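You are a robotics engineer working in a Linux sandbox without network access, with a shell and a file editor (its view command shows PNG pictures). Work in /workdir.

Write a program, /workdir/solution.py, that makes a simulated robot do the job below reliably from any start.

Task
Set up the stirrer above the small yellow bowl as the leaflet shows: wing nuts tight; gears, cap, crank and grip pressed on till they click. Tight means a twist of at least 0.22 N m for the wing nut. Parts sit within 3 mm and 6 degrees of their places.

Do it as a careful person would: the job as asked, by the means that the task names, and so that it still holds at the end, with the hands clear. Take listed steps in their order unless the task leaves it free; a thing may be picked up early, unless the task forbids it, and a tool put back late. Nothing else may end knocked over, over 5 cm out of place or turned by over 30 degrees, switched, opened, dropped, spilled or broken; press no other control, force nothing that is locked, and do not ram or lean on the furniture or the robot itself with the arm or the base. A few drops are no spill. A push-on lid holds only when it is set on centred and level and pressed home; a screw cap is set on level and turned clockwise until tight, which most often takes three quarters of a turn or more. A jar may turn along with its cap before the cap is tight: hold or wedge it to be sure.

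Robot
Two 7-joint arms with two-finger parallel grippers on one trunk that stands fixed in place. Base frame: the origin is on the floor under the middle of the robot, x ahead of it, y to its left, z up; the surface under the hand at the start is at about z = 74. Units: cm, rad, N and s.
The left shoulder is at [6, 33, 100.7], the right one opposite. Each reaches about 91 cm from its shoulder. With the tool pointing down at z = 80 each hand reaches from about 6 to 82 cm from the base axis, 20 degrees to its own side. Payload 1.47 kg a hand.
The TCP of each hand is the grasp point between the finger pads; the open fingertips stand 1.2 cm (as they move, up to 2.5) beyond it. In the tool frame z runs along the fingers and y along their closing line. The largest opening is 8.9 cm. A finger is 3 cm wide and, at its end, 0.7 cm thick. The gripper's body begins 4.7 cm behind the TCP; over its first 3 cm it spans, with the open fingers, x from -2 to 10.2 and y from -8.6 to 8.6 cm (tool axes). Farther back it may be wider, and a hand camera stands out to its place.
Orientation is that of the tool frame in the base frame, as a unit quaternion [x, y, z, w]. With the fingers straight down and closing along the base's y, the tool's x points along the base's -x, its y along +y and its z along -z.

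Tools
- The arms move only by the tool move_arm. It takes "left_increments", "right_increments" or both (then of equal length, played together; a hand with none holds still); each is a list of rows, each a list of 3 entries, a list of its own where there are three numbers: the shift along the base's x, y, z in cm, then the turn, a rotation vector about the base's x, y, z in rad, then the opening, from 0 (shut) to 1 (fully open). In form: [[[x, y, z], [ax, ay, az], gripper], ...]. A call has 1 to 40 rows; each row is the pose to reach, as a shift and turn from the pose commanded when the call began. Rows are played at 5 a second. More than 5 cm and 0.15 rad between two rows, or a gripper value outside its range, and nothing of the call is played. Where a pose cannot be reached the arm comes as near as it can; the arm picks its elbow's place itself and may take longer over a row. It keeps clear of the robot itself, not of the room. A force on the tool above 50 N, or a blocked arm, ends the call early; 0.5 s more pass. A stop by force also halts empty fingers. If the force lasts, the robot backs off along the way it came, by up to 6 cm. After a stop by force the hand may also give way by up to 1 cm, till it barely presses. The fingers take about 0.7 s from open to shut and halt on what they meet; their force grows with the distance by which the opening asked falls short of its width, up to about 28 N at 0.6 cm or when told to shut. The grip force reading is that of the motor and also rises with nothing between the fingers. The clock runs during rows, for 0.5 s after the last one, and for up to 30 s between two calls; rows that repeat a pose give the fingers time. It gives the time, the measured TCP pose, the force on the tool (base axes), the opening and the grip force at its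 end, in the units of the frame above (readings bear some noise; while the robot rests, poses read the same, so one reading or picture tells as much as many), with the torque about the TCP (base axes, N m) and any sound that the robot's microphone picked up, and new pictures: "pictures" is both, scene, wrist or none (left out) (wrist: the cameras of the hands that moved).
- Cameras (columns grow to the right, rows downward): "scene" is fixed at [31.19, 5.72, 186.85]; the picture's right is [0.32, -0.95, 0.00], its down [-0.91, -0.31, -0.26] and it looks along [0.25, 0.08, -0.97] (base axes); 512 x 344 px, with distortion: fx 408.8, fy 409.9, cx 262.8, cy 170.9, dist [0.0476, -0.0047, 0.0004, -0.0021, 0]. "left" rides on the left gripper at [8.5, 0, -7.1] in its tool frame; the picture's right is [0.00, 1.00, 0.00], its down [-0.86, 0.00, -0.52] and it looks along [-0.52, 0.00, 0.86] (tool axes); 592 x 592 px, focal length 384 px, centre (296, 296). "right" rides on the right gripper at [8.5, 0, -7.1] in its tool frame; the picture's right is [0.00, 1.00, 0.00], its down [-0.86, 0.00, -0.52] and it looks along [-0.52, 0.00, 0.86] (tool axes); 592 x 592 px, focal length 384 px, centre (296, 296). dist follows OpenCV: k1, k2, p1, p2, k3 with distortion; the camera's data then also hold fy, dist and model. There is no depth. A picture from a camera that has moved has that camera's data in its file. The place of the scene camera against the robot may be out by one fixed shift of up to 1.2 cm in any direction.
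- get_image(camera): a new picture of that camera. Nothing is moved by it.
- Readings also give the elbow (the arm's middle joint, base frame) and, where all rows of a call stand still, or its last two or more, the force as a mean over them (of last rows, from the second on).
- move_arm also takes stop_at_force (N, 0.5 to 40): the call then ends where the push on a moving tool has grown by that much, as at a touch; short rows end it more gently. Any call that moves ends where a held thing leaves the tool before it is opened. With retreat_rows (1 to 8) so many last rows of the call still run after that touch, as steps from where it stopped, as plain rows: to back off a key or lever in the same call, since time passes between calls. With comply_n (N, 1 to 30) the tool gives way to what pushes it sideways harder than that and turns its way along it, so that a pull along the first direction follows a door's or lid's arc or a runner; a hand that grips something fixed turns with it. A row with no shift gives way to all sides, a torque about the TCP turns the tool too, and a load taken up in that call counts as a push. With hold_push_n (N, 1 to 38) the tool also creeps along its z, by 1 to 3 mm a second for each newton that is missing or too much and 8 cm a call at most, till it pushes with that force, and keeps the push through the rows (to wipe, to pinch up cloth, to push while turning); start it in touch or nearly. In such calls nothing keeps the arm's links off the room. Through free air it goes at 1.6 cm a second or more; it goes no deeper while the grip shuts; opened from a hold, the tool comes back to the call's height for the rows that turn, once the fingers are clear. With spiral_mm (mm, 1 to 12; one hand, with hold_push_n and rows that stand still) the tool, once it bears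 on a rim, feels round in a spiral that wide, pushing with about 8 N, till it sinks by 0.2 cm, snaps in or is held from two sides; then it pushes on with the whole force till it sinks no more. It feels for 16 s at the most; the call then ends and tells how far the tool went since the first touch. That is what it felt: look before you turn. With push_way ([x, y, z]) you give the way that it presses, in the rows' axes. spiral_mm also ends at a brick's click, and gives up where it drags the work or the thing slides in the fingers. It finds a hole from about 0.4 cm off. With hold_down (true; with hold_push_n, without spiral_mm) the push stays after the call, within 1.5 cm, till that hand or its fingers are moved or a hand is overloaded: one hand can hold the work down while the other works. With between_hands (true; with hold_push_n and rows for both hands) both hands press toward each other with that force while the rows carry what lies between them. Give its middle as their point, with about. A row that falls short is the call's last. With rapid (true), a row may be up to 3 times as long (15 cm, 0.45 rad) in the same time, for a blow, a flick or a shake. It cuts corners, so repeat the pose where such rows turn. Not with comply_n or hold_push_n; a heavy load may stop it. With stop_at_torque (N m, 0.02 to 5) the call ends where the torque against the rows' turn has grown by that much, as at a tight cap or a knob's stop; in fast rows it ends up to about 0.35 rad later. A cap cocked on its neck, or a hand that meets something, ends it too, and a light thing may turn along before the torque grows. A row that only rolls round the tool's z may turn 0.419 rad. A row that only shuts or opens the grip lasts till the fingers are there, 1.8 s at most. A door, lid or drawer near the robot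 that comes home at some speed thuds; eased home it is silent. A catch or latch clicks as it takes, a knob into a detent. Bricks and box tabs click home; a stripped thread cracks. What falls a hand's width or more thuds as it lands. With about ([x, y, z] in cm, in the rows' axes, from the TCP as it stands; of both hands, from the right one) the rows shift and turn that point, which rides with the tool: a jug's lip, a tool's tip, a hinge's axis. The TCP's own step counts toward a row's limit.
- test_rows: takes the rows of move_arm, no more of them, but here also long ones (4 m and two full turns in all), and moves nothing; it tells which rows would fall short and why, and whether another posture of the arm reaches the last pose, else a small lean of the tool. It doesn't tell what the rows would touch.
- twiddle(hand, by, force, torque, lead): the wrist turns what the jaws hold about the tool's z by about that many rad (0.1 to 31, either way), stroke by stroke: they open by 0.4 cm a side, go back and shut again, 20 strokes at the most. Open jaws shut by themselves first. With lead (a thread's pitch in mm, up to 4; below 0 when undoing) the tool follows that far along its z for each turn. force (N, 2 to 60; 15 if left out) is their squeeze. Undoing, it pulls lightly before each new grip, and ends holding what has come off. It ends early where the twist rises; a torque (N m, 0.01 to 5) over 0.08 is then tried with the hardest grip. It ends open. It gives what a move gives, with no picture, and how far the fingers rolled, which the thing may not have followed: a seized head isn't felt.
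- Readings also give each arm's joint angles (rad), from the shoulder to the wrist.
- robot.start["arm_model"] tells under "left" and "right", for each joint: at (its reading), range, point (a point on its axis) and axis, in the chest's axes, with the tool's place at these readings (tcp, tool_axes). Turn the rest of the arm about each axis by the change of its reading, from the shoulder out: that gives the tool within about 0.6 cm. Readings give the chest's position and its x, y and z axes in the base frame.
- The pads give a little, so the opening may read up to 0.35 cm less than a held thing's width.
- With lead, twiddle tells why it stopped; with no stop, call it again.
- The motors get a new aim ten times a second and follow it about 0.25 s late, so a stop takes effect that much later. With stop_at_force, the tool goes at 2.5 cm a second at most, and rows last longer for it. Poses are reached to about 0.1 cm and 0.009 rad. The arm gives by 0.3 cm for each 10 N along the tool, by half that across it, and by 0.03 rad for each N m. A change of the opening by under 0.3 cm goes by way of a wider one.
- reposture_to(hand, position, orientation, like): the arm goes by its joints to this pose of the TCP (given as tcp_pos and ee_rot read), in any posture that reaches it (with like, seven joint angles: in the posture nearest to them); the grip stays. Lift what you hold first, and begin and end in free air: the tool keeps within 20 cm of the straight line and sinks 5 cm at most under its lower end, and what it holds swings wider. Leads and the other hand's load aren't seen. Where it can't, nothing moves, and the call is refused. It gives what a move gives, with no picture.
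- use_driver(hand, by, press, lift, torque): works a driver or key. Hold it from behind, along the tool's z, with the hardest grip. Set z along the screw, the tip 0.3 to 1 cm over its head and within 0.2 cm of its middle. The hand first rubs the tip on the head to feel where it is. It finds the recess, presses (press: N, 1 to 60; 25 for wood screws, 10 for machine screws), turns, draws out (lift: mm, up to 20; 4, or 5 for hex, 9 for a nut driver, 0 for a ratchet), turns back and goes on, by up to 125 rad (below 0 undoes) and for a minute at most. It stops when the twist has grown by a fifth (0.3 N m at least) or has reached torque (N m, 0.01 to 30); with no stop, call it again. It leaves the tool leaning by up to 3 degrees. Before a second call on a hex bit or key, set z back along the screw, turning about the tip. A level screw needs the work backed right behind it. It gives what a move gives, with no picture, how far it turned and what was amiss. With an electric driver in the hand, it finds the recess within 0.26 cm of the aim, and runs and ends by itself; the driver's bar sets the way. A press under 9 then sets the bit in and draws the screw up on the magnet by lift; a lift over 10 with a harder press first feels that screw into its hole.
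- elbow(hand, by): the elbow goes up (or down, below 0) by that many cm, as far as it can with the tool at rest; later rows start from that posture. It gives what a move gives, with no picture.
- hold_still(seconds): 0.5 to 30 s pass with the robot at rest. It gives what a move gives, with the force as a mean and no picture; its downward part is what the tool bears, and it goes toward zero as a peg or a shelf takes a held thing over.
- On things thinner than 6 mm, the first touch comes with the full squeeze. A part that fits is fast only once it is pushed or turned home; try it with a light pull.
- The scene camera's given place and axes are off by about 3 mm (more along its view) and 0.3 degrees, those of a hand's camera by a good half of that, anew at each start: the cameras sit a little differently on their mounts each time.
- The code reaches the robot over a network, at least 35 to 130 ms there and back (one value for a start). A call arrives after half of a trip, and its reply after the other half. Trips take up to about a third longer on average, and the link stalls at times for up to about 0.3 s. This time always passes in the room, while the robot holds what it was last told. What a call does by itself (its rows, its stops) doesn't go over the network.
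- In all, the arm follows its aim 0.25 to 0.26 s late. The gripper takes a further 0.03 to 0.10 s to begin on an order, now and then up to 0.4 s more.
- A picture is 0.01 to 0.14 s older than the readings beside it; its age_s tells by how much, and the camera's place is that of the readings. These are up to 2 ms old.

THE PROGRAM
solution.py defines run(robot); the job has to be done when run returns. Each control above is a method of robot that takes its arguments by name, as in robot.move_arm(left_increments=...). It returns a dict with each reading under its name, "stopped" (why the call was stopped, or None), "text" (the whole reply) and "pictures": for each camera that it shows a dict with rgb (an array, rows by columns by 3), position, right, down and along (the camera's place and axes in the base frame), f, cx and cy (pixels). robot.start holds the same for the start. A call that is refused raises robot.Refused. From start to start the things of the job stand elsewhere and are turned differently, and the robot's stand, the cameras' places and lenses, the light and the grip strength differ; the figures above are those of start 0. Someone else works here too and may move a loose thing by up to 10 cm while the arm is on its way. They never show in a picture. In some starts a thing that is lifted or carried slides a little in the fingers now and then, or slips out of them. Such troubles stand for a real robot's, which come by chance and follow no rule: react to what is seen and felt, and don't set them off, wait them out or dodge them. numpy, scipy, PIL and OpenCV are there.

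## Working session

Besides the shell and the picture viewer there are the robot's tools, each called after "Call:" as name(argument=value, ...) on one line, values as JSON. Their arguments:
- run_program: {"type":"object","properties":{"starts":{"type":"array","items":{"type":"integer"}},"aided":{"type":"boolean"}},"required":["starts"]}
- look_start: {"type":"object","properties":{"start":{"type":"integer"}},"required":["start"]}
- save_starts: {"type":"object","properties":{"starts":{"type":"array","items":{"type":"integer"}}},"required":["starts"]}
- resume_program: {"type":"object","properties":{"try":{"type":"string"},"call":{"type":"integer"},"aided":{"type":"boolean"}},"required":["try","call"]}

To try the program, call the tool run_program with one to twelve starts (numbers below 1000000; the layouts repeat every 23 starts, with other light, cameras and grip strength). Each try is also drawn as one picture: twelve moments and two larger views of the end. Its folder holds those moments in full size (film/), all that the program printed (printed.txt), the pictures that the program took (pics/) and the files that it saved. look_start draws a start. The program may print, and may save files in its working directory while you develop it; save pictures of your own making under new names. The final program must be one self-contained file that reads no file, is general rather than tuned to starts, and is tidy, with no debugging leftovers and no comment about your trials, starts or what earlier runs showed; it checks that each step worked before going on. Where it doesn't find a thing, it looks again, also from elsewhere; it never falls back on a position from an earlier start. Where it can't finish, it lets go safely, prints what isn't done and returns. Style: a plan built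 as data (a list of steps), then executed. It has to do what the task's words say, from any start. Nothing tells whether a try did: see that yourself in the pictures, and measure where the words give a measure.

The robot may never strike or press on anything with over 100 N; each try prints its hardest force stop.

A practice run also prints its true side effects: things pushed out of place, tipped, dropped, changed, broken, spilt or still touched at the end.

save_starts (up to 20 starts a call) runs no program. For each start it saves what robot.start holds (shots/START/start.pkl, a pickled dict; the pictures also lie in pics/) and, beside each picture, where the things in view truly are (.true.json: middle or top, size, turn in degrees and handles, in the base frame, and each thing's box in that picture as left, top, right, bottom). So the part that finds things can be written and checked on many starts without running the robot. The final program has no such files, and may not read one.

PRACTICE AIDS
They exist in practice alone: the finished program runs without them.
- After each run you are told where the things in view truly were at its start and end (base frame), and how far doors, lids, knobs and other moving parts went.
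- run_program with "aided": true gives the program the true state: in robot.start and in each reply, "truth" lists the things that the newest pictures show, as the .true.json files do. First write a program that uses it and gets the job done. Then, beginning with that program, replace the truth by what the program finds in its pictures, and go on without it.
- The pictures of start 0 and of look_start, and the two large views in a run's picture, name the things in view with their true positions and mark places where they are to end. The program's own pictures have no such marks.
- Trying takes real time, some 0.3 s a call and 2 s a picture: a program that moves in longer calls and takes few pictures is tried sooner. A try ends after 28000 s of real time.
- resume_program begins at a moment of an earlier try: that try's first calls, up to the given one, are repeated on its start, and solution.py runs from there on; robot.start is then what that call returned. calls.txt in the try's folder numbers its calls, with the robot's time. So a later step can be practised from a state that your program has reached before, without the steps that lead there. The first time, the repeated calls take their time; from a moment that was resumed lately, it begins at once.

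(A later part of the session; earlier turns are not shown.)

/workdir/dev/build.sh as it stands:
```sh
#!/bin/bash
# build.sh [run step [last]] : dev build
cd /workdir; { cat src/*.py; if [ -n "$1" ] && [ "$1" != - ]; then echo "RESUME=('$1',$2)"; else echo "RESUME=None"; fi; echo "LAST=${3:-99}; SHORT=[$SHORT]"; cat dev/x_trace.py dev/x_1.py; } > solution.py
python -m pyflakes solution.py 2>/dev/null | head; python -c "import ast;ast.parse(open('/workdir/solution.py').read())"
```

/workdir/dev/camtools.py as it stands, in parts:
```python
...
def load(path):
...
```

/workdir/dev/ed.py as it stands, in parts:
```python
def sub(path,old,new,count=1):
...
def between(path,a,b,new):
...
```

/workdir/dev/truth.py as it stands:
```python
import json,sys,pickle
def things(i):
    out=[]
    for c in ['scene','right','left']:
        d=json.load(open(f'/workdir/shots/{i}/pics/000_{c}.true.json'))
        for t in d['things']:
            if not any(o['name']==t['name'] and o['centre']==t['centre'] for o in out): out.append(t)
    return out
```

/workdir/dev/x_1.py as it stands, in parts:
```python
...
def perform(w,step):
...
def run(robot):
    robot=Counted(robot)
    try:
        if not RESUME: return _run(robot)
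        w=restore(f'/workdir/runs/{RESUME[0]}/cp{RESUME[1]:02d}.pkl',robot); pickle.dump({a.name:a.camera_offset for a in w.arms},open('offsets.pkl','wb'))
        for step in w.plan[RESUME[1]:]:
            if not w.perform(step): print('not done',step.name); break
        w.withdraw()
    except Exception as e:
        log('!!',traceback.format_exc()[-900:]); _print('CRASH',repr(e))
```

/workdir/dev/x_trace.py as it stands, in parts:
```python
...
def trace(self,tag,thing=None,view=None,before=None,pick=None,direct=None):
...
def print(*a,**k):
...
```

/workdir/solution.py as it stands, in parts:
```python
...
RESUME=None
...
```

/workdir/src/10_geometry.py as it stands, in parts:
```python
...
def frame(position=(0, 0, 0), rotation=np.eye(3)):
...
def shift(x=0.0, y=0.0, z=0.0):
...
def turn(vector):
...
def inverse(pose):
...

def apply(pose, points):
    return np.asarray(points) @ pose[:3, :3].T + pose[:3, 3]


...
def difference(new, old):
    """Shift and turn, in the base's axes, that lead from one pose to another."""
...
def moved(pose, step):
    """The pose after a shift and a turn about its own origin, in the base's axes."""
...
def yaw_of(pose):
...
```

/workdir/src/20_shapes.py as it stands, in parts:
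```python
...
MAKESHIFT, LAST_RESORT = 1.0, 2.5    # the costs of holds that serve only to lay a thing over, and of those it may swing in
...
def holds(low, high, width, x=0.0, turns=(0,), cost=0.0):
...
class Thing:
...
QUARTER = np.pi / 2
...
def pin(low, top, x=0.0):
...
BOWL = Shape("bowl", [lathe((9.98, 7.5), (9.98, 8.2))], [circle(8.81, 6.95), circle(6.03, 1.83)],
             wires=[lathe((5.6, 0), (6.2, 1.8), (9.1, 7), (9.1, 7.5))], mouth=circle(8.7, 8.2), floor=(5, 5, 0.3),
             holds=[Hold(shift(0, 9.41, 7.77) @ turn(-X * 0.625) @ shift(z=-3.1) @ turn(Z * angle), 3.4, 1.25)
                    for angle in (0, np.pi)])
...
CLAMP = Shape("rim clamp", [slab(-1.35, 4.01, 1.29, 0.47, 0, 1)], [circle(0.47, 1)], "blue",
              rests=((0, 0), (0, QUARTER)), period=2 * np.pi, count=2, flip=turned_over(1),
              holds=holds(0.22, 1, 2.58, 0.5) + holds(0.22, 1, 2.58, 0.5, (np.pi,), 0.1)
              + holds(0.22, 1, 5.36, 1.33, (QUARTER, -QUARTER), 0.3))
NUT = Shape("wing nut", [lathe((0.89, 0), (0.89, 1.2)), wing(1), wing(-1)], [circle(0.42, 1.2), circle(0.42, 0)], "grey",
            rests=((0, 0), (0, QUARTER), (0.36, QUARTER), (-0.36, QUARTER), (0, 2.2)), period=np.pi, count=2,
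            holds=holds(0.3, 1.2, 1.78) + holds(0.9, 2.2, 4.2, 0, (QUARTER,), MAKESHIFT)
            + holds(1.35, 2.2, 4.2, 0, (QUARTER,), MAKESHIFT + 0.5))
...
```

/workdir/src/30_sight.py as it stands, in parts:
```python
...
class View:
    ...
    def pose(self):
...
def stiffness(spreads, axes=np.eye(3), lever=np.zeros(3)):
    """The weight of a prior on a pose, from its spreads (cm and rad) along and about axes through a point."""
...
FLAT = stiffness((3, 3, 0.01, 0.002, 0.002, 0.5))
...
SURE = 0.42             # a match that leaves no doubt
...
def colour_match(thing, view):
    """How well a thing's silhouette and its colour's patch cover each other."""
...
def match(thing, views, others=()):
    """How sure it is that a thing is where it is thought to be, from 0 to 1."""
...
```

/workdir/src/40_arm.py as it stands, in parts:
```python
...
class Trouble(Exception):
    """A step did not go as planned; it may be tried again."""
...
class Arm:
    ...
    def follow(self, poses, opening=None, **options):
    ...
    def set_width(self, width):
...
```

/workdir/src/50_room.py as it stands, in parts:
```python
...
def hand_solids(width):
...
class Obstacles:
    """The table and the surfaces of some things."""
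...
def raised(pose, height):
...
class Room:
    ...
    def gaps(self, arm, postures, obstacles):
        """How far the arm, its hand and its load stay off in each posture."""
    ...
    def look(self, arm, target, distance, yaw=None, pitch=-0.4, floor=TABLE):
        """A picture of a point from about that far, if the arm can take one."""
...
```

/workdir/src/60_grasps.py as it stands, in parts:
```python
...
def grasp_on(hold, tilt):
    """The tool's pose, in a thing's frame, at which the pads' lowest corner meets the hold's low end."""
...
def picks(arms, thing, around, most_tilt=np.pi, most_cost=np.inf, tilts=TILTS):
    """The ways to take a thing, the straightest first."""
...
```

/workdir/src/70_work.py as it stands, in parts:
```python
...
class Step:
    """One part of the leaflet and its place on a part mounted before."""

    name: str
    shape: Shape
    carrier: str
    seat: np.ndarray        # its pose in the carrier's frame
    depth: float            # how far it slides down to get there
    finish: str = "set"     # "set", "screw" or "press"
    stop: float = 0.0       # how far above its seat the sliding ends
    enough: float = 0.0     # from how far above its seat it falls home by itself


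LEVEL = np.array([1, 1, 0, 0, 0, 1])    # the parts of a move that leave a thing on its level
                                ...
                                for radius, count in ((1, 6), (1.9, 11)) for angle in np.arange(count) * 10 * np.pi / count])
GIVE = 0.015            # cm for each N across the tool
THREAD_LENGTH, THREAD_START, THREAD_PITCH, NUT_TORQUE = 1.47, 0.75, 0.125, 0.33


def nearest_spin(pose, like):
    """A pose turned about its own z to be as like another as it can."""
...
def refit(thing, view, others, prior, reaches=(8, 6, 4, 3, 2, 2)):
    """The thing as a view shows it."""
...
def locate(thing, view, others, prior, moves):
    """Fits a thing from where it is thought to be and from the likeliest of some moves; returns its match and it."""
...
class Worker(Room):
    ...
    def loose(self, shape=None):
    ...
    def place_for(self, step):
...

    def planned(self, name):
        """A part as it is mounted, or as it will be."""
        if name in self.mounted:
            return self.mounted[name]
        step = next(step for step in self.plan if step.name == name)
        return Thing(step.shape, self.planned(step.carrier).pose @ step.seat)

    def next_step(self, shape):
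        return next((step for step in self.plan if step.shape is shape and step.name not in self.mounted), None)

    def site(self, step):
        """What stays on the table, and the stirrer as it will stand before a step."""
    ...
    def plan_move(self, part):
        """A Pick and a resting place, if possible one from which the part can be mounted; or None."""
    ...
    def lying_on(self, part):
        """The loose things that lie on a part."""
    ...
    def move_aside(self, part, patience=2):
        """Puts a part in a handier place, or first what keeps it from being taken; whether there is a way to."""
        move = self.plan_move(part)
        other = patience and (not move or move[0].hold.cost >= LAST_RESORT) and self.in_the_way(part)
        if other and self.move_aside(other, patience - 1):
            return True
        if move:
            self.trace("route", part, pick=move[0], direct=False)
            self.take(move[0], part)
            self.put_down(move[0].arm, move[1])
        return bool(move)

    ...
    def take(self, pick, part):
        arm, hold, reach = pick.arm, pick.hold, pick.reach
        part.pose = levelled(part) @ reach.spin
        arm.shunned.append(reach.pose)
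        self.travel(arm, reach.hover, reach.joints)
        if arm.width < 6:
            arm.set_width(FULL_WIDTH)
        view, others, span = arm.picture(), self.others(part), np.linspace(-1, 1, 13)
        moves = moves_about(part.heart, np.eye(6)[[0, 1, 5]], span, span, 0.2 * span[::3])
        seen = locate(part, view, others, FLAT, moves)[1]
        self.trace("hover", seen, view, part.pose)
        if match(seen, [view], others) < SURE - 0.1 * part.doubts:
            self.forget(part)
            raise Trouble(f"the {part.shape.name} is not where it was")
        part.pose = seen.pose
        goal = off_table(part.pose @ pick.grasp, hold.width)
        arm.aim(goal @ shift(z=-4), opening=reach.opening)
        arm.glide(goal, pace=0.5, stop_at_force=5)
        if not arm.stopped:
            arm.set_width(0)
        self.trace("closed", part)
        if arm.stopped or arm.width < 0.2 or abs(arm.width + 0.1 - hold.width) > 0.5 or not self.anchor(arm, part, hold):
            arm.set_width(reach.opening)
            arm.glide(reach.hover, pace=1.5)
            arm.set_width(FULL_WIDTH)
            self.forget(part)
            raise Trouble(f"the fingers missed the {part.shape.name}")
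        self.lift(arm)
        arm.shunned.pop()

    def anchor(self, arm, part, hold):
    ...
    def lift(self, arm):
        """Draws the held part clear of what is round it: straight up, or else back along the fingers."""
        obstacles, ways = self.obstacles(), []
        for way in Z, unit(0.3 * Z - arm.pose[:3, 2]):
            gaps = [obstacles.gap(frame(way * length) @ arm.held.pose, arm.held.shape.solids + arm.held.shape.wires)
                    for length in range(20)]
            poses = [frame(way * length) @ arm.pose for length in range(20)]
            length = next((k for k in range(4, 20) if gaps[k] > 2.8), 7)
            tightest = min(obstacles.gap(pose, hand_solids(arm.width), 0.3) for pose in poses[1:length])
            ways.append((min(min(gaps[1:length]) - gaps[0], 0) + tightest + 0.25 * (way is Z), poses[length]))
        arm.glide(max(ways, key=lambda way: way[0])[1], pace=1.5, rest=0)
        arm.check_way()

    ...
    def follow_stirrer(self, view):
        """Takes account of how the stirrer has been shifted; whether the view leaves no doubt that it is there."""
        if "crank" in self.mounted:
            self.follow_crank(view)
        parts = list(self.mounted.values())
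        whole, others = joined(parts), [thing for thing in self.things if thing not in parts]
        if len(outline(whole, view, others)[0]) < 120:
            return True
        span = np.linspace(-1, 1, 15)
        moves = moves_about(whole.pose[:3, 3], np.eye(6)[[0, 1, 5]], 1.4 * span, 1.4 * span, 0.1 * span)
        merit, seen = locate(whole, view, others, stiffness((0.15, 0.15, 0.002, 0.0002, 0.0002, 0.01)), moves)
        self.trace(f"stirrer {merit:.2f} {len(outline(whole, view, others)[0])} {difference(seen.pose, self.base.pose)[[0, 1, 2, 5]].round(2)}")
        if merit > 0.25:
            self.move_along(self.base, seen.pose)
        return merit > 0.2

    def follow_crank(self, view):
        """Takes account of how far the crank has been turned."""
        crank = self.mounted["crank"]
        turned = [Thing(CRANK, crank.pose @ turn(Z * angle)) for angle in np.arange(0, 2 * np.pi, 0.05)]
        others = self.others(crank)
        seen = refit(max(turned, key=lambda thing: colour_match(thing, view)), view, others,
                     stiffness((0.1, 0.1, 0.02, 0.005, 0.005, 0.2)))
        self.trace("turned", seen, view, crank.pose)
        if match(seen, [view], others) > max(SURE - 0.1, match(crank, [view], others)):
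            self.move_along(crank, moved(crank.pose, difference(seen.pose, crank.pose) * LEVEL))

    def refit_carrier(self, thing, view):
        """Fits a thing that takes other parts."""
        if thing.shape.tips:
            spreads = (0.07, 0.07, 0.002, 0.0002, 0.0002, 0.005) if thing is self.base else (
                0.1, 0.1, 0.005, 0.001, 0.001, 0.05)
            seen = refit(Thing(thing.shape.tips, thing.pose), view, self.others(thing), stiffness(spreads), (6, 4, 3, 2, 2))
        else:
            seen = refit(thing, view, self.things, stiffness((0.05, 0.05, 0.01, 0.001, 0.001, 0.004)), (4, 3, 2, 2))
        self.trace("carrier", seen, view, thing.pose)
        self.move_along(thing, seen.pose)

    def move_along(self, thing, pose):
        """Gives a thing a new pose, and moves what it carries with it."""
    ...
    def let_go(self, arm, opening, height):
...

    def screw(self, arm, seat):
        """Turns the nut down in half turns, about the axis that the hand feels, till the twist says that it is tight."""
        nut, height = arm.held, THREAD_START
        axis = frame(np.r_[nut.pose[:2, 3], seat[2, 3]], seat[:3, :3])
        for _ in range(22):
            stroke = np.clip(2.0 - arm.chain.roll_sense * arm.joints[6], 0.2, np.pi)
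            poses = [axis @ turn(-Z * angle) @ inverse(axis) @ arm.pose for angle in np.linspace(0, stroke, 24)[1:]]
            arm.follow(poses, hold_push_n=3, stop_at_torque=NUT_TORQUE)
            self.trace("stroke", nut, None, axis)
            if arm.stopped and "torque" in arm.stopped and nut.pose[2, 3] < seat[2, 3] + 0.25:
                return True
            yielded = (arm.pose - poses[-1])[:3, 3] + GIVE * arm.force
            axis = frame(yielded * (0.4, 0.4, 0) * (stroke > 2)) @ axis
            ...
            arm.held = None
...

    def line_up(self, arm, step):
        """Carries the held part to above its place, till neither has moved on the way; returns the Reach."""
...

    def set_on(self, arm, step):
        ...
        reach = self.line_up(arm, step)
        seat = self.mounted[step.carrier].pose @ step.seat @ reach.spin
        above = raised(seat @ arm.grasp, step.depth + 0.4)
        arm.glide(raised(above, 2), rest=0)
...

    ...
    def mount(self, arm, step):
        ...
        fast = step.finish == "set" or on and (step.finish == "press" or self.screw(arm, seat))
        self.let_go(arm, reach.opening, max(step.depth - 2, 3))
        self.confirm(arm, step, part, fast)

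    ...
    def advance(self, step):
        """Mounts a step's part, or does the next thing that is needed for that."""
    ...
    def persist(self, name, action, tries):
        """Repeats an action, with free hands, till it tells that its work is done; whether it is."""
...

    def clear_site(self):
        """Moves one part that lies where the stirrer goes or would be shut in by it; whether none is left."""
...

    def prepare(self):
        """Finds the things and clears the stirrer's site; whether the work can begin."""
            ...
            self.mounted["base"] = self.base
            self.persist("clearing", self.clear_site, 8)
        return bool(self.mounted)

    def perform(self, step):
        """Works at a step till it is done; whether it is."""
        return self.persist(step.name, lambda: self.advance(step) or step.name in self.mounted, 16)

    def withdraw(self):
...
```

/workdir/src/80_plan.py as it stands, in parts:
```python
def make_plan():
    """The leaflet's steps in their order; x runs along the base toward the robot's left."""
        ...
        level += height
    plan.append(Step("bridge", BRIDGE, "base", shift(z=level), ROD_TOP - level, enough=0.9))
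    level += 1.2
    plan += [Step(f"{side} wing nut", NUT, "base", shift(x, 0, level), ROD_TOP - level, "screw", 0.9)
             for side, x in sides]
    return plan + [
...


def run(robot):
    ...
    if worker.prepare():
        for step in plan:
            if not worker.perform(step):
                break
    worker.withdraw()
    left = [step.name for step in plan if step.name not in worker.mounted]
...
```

```bash
cd /workdir; cat dev/ed.py; cat > /tmp/e1.py <<'EOF'
from ed import *
W='70_work'
sub(W,'''    enough: float = 0.0     # from how far above its seat it falls home by itself
''','''    enough: float = 0.0     # from how far above its seat it falls home by itself
    review: Shape = None    # the earlier parts that it may turn, and that are looked at again after it
''')
sub(W,'''GIVE = 0.015            # cm for each N across the tool
''','''GIVE = 0.015            # cm for each N across the tool
RIM_SHIFT = 0.1         # how far a bowl that hangs by its rim moves away from the hand as it is set down
ASKEW = 0.07            # the turn from which a part is mounted anew
''')
sub(W,'''    def next_step(self, shape):
        return next((step for step in self.plan if step.shape is shape and step.name not in self.mounted), None)
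''','''    def next_step(self, shape=None):
        return next((step for step in self.plan if shape in (None, step.shape) and step.name not in self.mounted), None)
''')
sub(W,'''        move = self.plan_move(part)
        other = patience and (not move''','''        if patience and any(self.move_aside(other, patience - 1) for other in self.lying_on(part)):
            return True
        move = self.plan_move(part)
        other = patience and (not move''')
sub(W,'''span, span, 0.2 * span[::3])
        seen = locate(part, view, others, FLAT''','''span, span,
                            0.5 * span if part.shape is NUT else 0.2 * span[::3])
        seen = locate(part, view, others, FLAT''')
sub(W,'''        self.lift(arm)
        arm.shunned.pop()
''','''        if part.shape is NUT:
            self.unscrew(arm)
        self.lift(arm)
        arm.shunned.pop()
''')
sub(W,'''hand_solids(arm.width), 0.3) for pose in poses[1:length])
            ways.append((min(min(gaps[1:length]) - gaps[0], 0) + tightest + 0.25 * (way is Z), poses[length]))''',
'''hand_solids(arm.width), 0.8) for pose in poses[2:length])
            ways.append((2 * min(min(gaps[1:length]) - gaps[0], 0) + tightest + 0.15 * (way is Z), poses[length]))''')
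sub(W,'''            self.follow_crank(view)
''','''            self.follow_turn(self.mounted["crank"], view)
''')
between(W,'    def follow_crank(self, view):','    def refit_carrier','''    def follow_turn(self, part, view):
        """Takes account of how far a mounted part has been turned on its pin."""
        turned = [Thing(part.shape, part.pose @ turn(Z * angle)) for angle in np.arange(0, 2 * np.pi, 0.05)]
        others, prior = self.others(part), stiffness((0.1, 0.1, 0.02, 0.005, 0.005, 0.2))
        starts = part, max(turned, key=lambda thing: colour_match(thing, view))
        seen = max((refit(start, view, others, prior) for start in starts), key=lambda seen: match(seen, [view], others))
        self.trace("turned", seen, view, part.pose)
        if match(seen, [view], others) > max(SURE - 0.1, match(part, [view], others)):
            self.move_along(part, moved(part.pose, difference(seen.pose, part.pose) * LEVEL))

''')
between(W,'    def screw(self, arm, seat):','    def line_up','''    def strokes(self, arm, seat, height, sense, **options):
        """Turns the held nut down (sense 1) or up (-1) about the axis that the hand feels; yields after each half turn."""
        nut = arm.held
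        axis = frame(np.r_[nut.pose[:2, 3], seat[2, 3]], seat[:3, :3])
        for _ in range(22):
            stroke = np.clip(2.0 - sense * arm.chain.roll_sense * arm.joints[6], 0.2, np.pi)
            poses = [turned_about(axis, -sense * angle) @ arm.pose for angle in np.linspace(0, stroke, 24)[1:]]
            arm.follow(poses, hold_push_n=3, push_way=[0, 0, -sense], **options)
            self.trace("stroke", nut, None, axis)
            yield nut.pose[2, 3] - seat[2, 3]
            yielded = (arm.pose - poses[-1])[:3, 3] + GIVE * arm.force
            axis = frame(yielded * (0.4, 0.4, 0) * (stroke > 2)) @ axis
            height = np.clip(height - sense * THREAD_PITCH * stroke / (2 * np.pi), 0, THREAD_START)
            arm.held = None
            arm.set_width(5.6)
            nut.pose = nearest_spin(raised(axis, height), nut.pose)
            tool = nearest_spin(nut.pose @ grasp_on(NUT.holds[0], 0), arm.pose)
            arm.follow([tool @ turn(-Z * sense * angle) for angle in [*np.linspace(0, np.pi, 9), np.pi, np.pi]],
                       [5.6] * 10 + [0], rapid=True)
            arm.held, arm.grasp = nut, inverse(nut.pose) @ arm.pose

    def screw(self, arm, seat):
        """Screws the held nut down till the twist says that it is tight; whether it is."""
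        return any(height < 0.25 and "torque" in (arm.stopped or "")
                   for height in self.strokes(arm, seat, THREAD_START, 1, stop_at_torque=NUT_TORQUE))

    def unscrew(self, arm):
        """Screws the held nut off, if it sits on a rod."""
        for seat in [self.place_for(step).pose for step in self.plan if step.shape is NUT]:
            x, y, z = apply(inverse(seat), arm.held.pose[:3, 3])
            if math.hypot(x, y) < 0.4 and abs(z) < THREAD_LENGTH:
                if not any(height > THREAD_LENGTH for height in self.strokes(arm, seat, z, -1)):
                    arm.held = None
                    self.let_go(arm, 5.6, 4)
                    raise Trouble("the wing nut does not come off")

    def crank_back(self, arm):
        """Turns the crank by its grip to where the leaflet shows it."""
        crank, start = self.mounted["crank"], arm.pose
        angle = np.clip(difference(self.place_for(self.step_named("crank")).pose, crank.pose)[5], -0.8, 0.8)
        if abs(angle) > 0.03:
            arm.follow([turned_about(crank.pose, share * angle) @ start for share in np.r_[np.linspace(0.1, 1, 10), 1]],
                       stop_at_force=5)
            self.move_along(crank, turned_about(crank.pose, difference(arm.pose, start)[5]) @ crank.pose)

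''')
sub(W,'''        step = next(step for step in self.plan if step.name == name)
        return Thing''','''        step = self.step_named(name)
        return Thing''')
sub(W,'''    def planned(self, name):''','''    def step_named(self, name):
        return next(step for step in self.plan if step.name == name)

    def planned(self, name):''')
sub(W,'''        seat = self.mounted[step.carrier].pose @ step.seat @ reach.spin
        above =''','''        seat = self.mounted[step.carrier].pose @ step.seat @ reach.spin @ shift(y=RIM_SHIFT * (step.shape is BOWL))
        above =''')
sub(W,'''        self.let_go(arm, reach.opening, max(step.depth - 2, 3))
''','''        if fast and step.carrier == "crank":
            self.crank_back(arm)
        self.let_go(arm, reach.opening, max(step.depth - 2, 3))
''')
between(W,'    def clear_site(self):','    def prepare','''    def is_crowded(self, part):
        """Whether a part would be shut in by the stirrer, or could be taken only at the risk of disturbing it."""
        step = self.next_step(part.shape)
        gap = cKDTree(Obstacles(self.planned(each.name) for each in self.plan).cloud).query(part.cloud)[0].min()
        limit = LAST_RESORT
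        if step.carrier == "base" and gap < 14:
            ways = itertools.islice(picks(self.arms, part, Obstacles(self.site(self.plan[0]))), 8)
            limit = min([limit] + [pick.cost + 0.3 for pick in ways])
        return gap < 1.0 or not any(pick.cost < limit for pick in picks(self.arms, part, Obstacles(self.site(step))))

    def clear_site(self):
        """Moves one part that lies too near to where the stirrer goes; whether none is left."""
        for part in self.loose():
            if part.shape is not BOWL and self.cleared.count(part) < 2 and self.is_crowded(part):
                self.cleared.append(part)
                if self.move_aside(part):
                    return False
        return True

    def is_askew(self, step):
        """Whether a mounted part, looked at from both sides, has been turned out of its place."""
        part = self.mounted[step.name]
        for side in 1, -1:
            view = self.look(self.active, part.heart, 22, yaw_of(self.base.pose) + side * QUARTER, 0.1)
            if view:
                self.follow_stirrer(view)
                self.follow_turn(part, view)
            self.trace(f"askew {np.degrees(difference(part.pose, self.place_for(step).pose)[5]):.1f}")
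            if abs(difference(part.pose, self.place_for(step).pose)[5]) < ASKEW:
                return False
        return True

    def review(self, step):
        """Looks at the parts that a step may have turned; from the first that is askew on, all counts as not done."""
        for k, earlier in enumerate(self.plan):
            if earlier.shape is step.review and earlier.name in self.mounted and self.is_askew(earlier):
                print(f"{earlier.name}: it is askew and has to be mounted anew")
                for name in self.mounted.keys() & {later.name for later in self.plan[k:]}:
                    self.mounted.pop(name).carrier = None
        return True

''')
sub(W,'self.persist("clearing", self.clear_site, 8)','self.persist("clearing", self.clear_site, 12)')
sub(W,'''        """Works at a step till it is done; whether it is."""
        return self.persist(step.name, lambda: self.advance(step) or step.name in self.mounted, 16)
''','''        """Works at a step till it is done, and reviews what it may have disturbed; whether the work can go on."""
        if not self.persist(step.name, lambda: self.advance(step) or step.name in self.mounted, 16):
            return False
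        self.persist(step.name, lambda: self.review(step), 2)
        return True
''')
sub('10_geometry','''def apply(pose, points):''','''def turned_about(axis, angle):
    """The move that turns things about a frame's z."""
    return axis @ turn(Z * angle) @ inverse(axis)


def apply(pose, points):''')
P='80_plan'
sub(P,'ROD_TOP - level, enough=0.9))','ROD_TOP - level, enough=0.9, review=CLAMP))')
sub(P,'''ROD_TOP - level, "screw", 0.9)
             for side, x in sides]''','''ROD_TOP - level, "screw", 0.9,
                  review=CLAMP if side == "right" else None) for side, x in sides]''')
sub(P,'''        for step in plan:
            if not worker.perform(step):
                break
''','''        for _ in range(2 * len(plan)):
            step = worker.next_step()
            if not step or not worker.perform(step):
                break
''')
EOF
PYTHONPATH=dev python /tmp/e1.py; python - <<'EOF'
p='/workdir/dev/x_1.py'; s=open(p).read()
s=s.replace('''        for step in w.plan[RESUME[1]:]:
            if not w.perform(step)''','''        w.plan[:]=make_plan()
        while (step:=w.next_step()):
            if not w.perform(step)''')
open(p,'w').write(s)
EOF
dev/build.sh; export OMP_NUM_THREADS=1 OPENBLAS_NUM_THREADS=1; (python dev/t_plan.py 0 1 2 3 4 5 6 7 8 9 10 11 > /tmp/p1.txt 2>&1 &  python dev/t_plan.py 12 13 14 15 16 17 18 19 20 21 22 > /tmp/p2.txt 2>&1; wait); cat /tmp/p1.txt /tmp/p2.txt
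```

```text
def sub(path,old,new,count=1):
    path='/workdir/'+(path if '/' in path else f'src/{path}.py'); s=open(path).read(); assert old in s,(path,old); open(path,'w').write(s.replace(old,new,count))
def between(path,a,b,new):
    path='/workdir/'+(path if '/' in path else f'src/{path}.py'); s=open(path).read(); i=s.index(a); j=s.index(b,i) if b else len(s); open(path,'w').write(s[:i]+new+s[j:])
0: [bri0r 0.0c0.1/0.0c0.0*[50  6]][whi4l 0.5c3.6/0.5c0.6*[50 30]][bow0l 0.6c1.5/0.6c1.5]24s [win1r 0.0c1.1/0.0c0.1*[50  0]][win0l 0.0c0.1/0.0c0.0]2s [win0r 0.0c0.0/0.0c0.0*[47  3]][win0l 0.0c0.1/0.0c0.2]2s [cra1r 0.1c0.2/0.1c0.1*[47  0]][cra1l 0.2c0.3/0.2c0.2]4s total 49s
1: [win0l 0.0c0.1/0.0c0.1*[ 38 -12]][bow1l 0.6c1.5/0.6c1.5]9s !glide[pil0l 0.4c0.6/0.4c0.3]3s [whi0l 0.6c0.7/1.0c1.2]3s [red2l 0.4c1.0/0.4c0.5*[44 36]][red0l 0.5c0.6/1.0c1.2]7s total 31s
2: [bri0l 0.0c0.1/0.0c0.1*[65 66]][bow1l 0.6c1.5/0.6c1.5]10s [whi2l 0.4c0.9/0.3c0.4*[35 63]][whi0l 0.7c0.6/0.8c0.8]7s total 28s
3: [red2l 0.6c1.9/0.2c0.2*[56 72]][bow0l 0.6c1.5/0.6c1.5]23s [whi0l 0.9c1.2/0.6c0.4]2s [red0l 0.3c0.4/1.3c1.9]2s [cra1l 1.1c1.9/1.1c1.7*[32 -6]][cra0l 0.2c0.4/0.2c0.3]5s total 41s
4: [bri0l 0.0c0.1/0.0c0.1*[56 60]][bow1l 0.6c1.5/0.6c1.5]11s [whi0l 0.2c0.2/1.2c1.7]3s [red1l 0.5c1.4/1.5c3.5]4s total 28s
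5: [bow0l 0.6c1.6/0.6c1.5]4s [win0l 0.4c0.2/0.4c0.3*[ 38 -12]][win0l 0.0c0.1/0.0c0.0]2s [whi0l 0.5c0.4/1.0c1.1]2s [red1l 0.3c0.8/1.3c1.9]2s [cra3l 0.3c1.0/1.3c3.6*[32 66]][cra1l 0.5c0.4/0.4c0.3]4s total 21s
6: [whi0l 0.2c0.1/0.3c0.6*[38  9]][bri0l 0.0c0.1/0.0c0.2*[68 66]][bow1l 0.7c1.5/0.7c1.5]18s [red1l 0.3c1.0/1.5c3.4]4s total 36s
7: [bri0l 0.0c0.1/0.0c0.1*[47 66]][bow1l 0.6c1.5/0.6c1.5]10s [whi0l 0.2c0.5/1.3c1.7]2s [red0l 0.9c2.2/0.6c0.5]3s total 25s
8: [bri0l 0.2c0.2/0.2c0.1*[47 66]][bow1l 0.6c1.5/0.6c1.5]9s [win0r 0.0c0.1/0.0c0.0*[44 -9]][win0l 0.0c0.1/0.0c0.0]2s [win0r 0.2c0.1/0.2c0.1*[44 -9]][win0l 0.0c0.1/0.0c0.0]2s [whi2l 0.4c1.0/0.3c0.2*[32 66]][whi0l 0.7c0.8/0.8c0.7]5s [red3l 0.3c1.2/0.3c0.3*[47 63]][red0l 0.5c0.4/1.0c1.1]6s total 34s
9: [rim3l 0.0c0.4/0.0c0.9*[55 39]][whi4l 0.3c2.9/0.0c0.2*[44 33]][bow0l 0.6c1.5/0.6c1.5]27s [rim3l 0.0c1.1/0.0c0.2]1s [red0l 0.5c0.8/1.0c1.2]3s [cra0r 0.2c0.2/0.3c0.4*[42 -8]][cra0l 0.2c0.2/0.2c0.2]2s total 45s
10: [bri0l 0.0c0.1/0.0c0.0*[35  6]][bow1l 0.6c1.5/0.6c1.5]9s [cra3r 0.3c1.0!glide/1.4c2.3*[40 -8]][cra0l 0.2c0.2/0.0c0.1]4s total 25s
11: [bri0l 0.0c0.1/0.0c0.1*[50 66]][spa0l 0.2c0.1/0.2c0.2*[47 36]][bow0l 0.6c1.5/0.6c1.5]18s [red0l 0.6c2.0/0.2c0.3*[35 63]][whi1l 0.5c2.1/1.5c4.1]10s total 40s
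12: [bri0l 0.0c0.1/0.0c0.1*[62 66]][bow1l 0.6c1.5/0.6c1.5]16s !!there is no way to take the wing nut!!FAIL4s !!there is no way to take the wing nut!!FAIL3s [whi3l 0.0c1.1/0.0c0.2*[38 54]][whi0l 0.7c0.6/0.8c0.8]5s total 41s
13: [bri0l 0.0c0.1/0.0c0.1*[35 33]][bri0l 0.0c0.0/0.0c0.0*[35 33]][bow1l 0.6c1.5/0.6c1.5]16s [win0r 0.0c0.1!glide/0.0c0.4]0s [whi3l 0.0c1.1/0.0c0.1*[35 60]][whi0l 0.7c0.5/0.8c0.8]5s [red1l 0.3c1.1/1.3c1.9]2s [cra0r 0.6c0.6/0.6c0.9*[35  0]][cra0l 0.2c0.3/0.2c0.2]3s total 35s
14: [bri0l 0.0c0.1/0.0c0.7*[47 75]][spa0l 0.2c0.3/0.2c0.1*[35 -6]][bow1l 0.6c1.5/0.6c1.5]17s [whi0l 0.3c0.7/1.5c2.5]2s [cra3r 0.3c1.1!glide/1.3c3.5*[33 -8]][cra0l 0.5c0.4/0.4c0.4]3s total 33s
15: [bri0l 0.2c0.1/0.2c0.2*[71 66]][bow0l 0.6c1.5/0.6c1.5]11s [win0r 0.2c0.3/0.2c0.3*[ 38 -12]][win0l 0.0c0.1/0.0c0.0]2s [whi3l 0.0c1.1/0.0c0.1*[44 57]][whi0l 0.5c0.3/1.0c1.2]5s [red0l 0.4c0.6/0.4c0.5*[44 57]][red0l 0.5c0.3/1.0c1.2]5s [cra0r 0.3c0.3/0.3c0.3*[ 38 -18]][cra0l 0.2c0.2/0.2c0.2]3s total 34s
16: [bri2l 0.2c0.4/0.2c1.4*[71 66]][bow0l 0.6c1.6/0.6c1.5]12s [whi1l 0.3c0.9/1.2c1.7]2s [red2l 0.5c1.5/0.0c0.1*[41 57]][red0l 0.7c0.5/0.8c0.8]6s total 31s
17: [bow1l 0.6c1.5/0.6c1.5]10s [pil0r 0.3c0.2/1.2c1.8]1s [whi0l 0.3c0.3/1.5c2.7]2s [red0l 0.5c0.4/1.0c1.2]3s total 27s
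18: [bow1l 0.6c1.5/0.6c1.6]5s [win0l 0.4c0.5/0.4c0.3*[47 -6]][win0l 0.0c0.1/0.0c0.1]2s [whi0l 0.2c0.3/1.3c2.0]2s [red0l 0.4c1.0/0.4c0.5*[50 57]][red0l 0.5c0.5/1.0c1.2]5s [cra6r 0.1c2.6/0.1c0.3*[47 -3]][cra1l 0.2c0.3/0.2c0.2]3s total 24s
19: [bri0r 0.0c0.2/0.0c0.1*[ 65 -15]][bow1l 0.6c1.5/0.6c1.5]10s [whi0l 0.5c0.7/1.0c1.2]1s [red3l 0.3c2.0/0.0c0.2*[35 66]][red0l 0.7c0.6/0.8c0.8]6s total 26s
20: [whi0l 0.3c0.2/0.3c0.2*[41 -9]][rim3l 0.2c0.4/0.2c0.2*[48 52]][bow1l 0.6c1.5/0.6c1.5]20s [whi0l 0.5c0.5/1.0c1.1]3s total 36s
21: [whi2l 0.3c1.2/0.3c0.2*[38 72]][bri0l 0.0c0.1/0.0c0.4*[71 63]]!glide[red4l 0.3c3.1/0.3c0.4*[53 66]][bow1l 0.6c1.5/0.6c1.5]26s [red0l 0.2c0.1/1.2c1.9]2s [cra4r 0.1c1.5/1.4c4.2*[35 -9]][cap0l 0.0c0.1/0.0c0.0]3s total 46s
22: [bri0l 0.0c0.1/0.0c0.0*[44 18]][bow1l 0.6c1.5/0.6c1.5]12s [win0r 0.0c0.1/0.0c0.1*[44 -3]][win0l 0.0c0.1/0.0c0.0]2s !glide[whi0l 0.3c0.4/0.3c0.3*[47 57]][whi0l 0.7c0.5/0.8c0.8]5s [red3l 0.4c2.5/0.3c0.2*[47 57]][red0l 0.7c0.5/0.8c0.8]6s [cra0r 0.1c0.3/0.1c0.3*[ 42 -11]][cra0l 0.2c0.2/0.2c0.2]2s total 36s
```

```bash
cd /workdir; export OMP_NUM_THREADS=1 OPENBLAS_NUM_THREADS=1; python - <<'EOF'
exec(open('/workdir/dev/base.py').read())
for n,p in pickle.load(open('/workdir/pics/det12.pkl','rb')):
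    print(n,p[:3,3].round(1),round(p[2,2],2),end='; ')
EOF
echo; grep -E "route.*wing|!!" runs/022_start58/log.txt | cut -c1-120; ls -la pics/det12.pkl; cat dev/t_det.py
```

```text
base [55. 15. 74.] 1.0; leaflet [76.2 14.7 74. ] 1.0; bowl [41.7 52.  74. ] 1.0; bridge [39. 15. 74.] 1.0; rack [61.9 44.1 74. ] 1.0; peg strip [ 62. -16.  74.] 1.0; rim clamp [66.5 20.5 74. ] 1.0; crank [65.6 -6.9 74.4] 0.93; rim clamp [ 75.4 -17.5  74. ] 1.0; spacer [38.7 -3.  74. ] 1.0; pillar [47.8 -3.2 74. ] 1.0; pillar [ 77.  -26.4  74. ] 1.0; white beater [69.4 49.1 76. ] 0.09; gear [ 56.4 -31.7  74. ] 1.0; gear [ 41.7 -22.6  74. ] 1.0; spacer [ 53.1 -20.4  74. ] 1.0; cap [ 73.7 -11.4  74. ] 1.0; grip [ 42.9 -31.7  74. ] 1.0; red beater [47.  34.7 76. ] 0.08; wing nut [49.  -9.5 74. ] 1.0; wing nut [52.6 25.6 76.3] -0.0; 
   96 !! there is no way to take the wing nut
  375    route 0.2 wing nut left direct=True hold 0 cost 0.09 steep 0.00 open 3.8 at [49.0 -9.6 74.0]
  576    route 0.1 wing nut right direct=True hold 0 cost 0.02 steep 0.00 open 3.8 at [34.4 -36.4 74.0]
  841 !! the gear slipped out
-rw-r--r-- 1 agent agent 3683 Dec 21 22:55 pics/det12.pkl
exec(open('/workdir/dev/base.py').read())
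from truth import things as truth
import time
NM={'stirrer base':BASE,'small folding bowl':BOWL,'stirrer bridge':BRIDGE,'long pillar':PILLAR,'short spacer':SPACER,'rim clamp':CLAMP,'wing nut':NUT,'beater gear':GEAR,'spindle cap':CAP,'red beater':RED,'white beater':WHITE,'stirrer crank':CRANK,'crank grip':GRIP}
def centre(t): P=t.shape.points; return apply(t.pose,(P.min(0)+P.max(0))/2)
def detect(i,V,A):
    robot=types.SimpleNamespace(start=pickle.load(open(f'/workdir/shots/{i}/start.pkl','rb')))
    w=Worker(robot,make_plan()); it=iter(V); w.look=lambda *a,**k:next(it,None)
    for a in w.arms: a.glide=lambda *a,**k:None
    w.arms=[A['left'],A['right']]
    for a in w.arms: a.glide=lambda *a,**k:None; a.pose=np.eye(4)
    w.survey(); return w
if __name__=='__main__':
  for i in map(int,sys.argv[1:]):
    V,A=survey(i); V=[v for v in V if v.tag=='s']; t0=time.time()
    T=detect(i,V,A).things; b=T[0].pose[:2,3]
    s=f'{i} {time.time()-t0:.0f}s n={len(T)} '+' '.join(f'{t.shape.name[:2]}{100*t.merit:.0f}'+(f'L{np.degrees(np.arccos(min(t.pose[2,2],1))):.0f}' if t.pose[2,2]<.8 else '') for t in T if t.shape in LOOSE and (t.merit<.55 or t.pose[2,2]<.8 and not(t.shape in(RED,WHITE) and abs(t.pose[2,2]-.08)<.01)))
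    E=[]
    for g in truth(i):
        if g['name'] not in NM: continue
        c=[centre(t)-g['centre'] for t in T if t.shape is NM[g['name']]]
        e=min(c,key=np.linalg.norm) if c else np.ones(3)*99
        if np.linalg.norm(e)>.27: s+=f' !{g["name"]}{e.round(2)}'
    print(s,flush=True)
    pickle.dump([(t.shape.name,t.pose) for t in T],open(f'/workdir/pics/det{i}.pkl','wb'))
```

```bash
cd /workdir; ls; wc -l src/*.py; cat dev/build.sh
```

```text
dev
pics
runs
shots
solution.py
src
src_old1
src_old2
src_old3
src_old4
src_old5
src_old6
src_old7
start0
    12 src/00_head.py
   140 src/10_geometry.py
   207 src/20_shapes.py
   513 src/30_sight.py
   183 src/40_arm.py
   244 src/50_room.py
   174 src/60_grasps.py
   705 src/70_work.py
    33 src/80_plan.py
  2211 total
#!/bin/bash
# build.sh [run step [last]] : dev build
cd /workdir; { cat src/*.py; if [ -n "$1" ] && [ "$1" != - ]; then echo "RESUME=('$1',$2)"; else echo "RESUME=None"; fi; echo "LAST=${3:-99}; SHORT=[$SHORT]"; cat dev/x_trace.py dev/x_1.py; } > solution.py
python -m pyflakes solution.py 2>/dev/null | head; python -c "import ast;ast.parse(open('/workdir/solution.py').read())"
```

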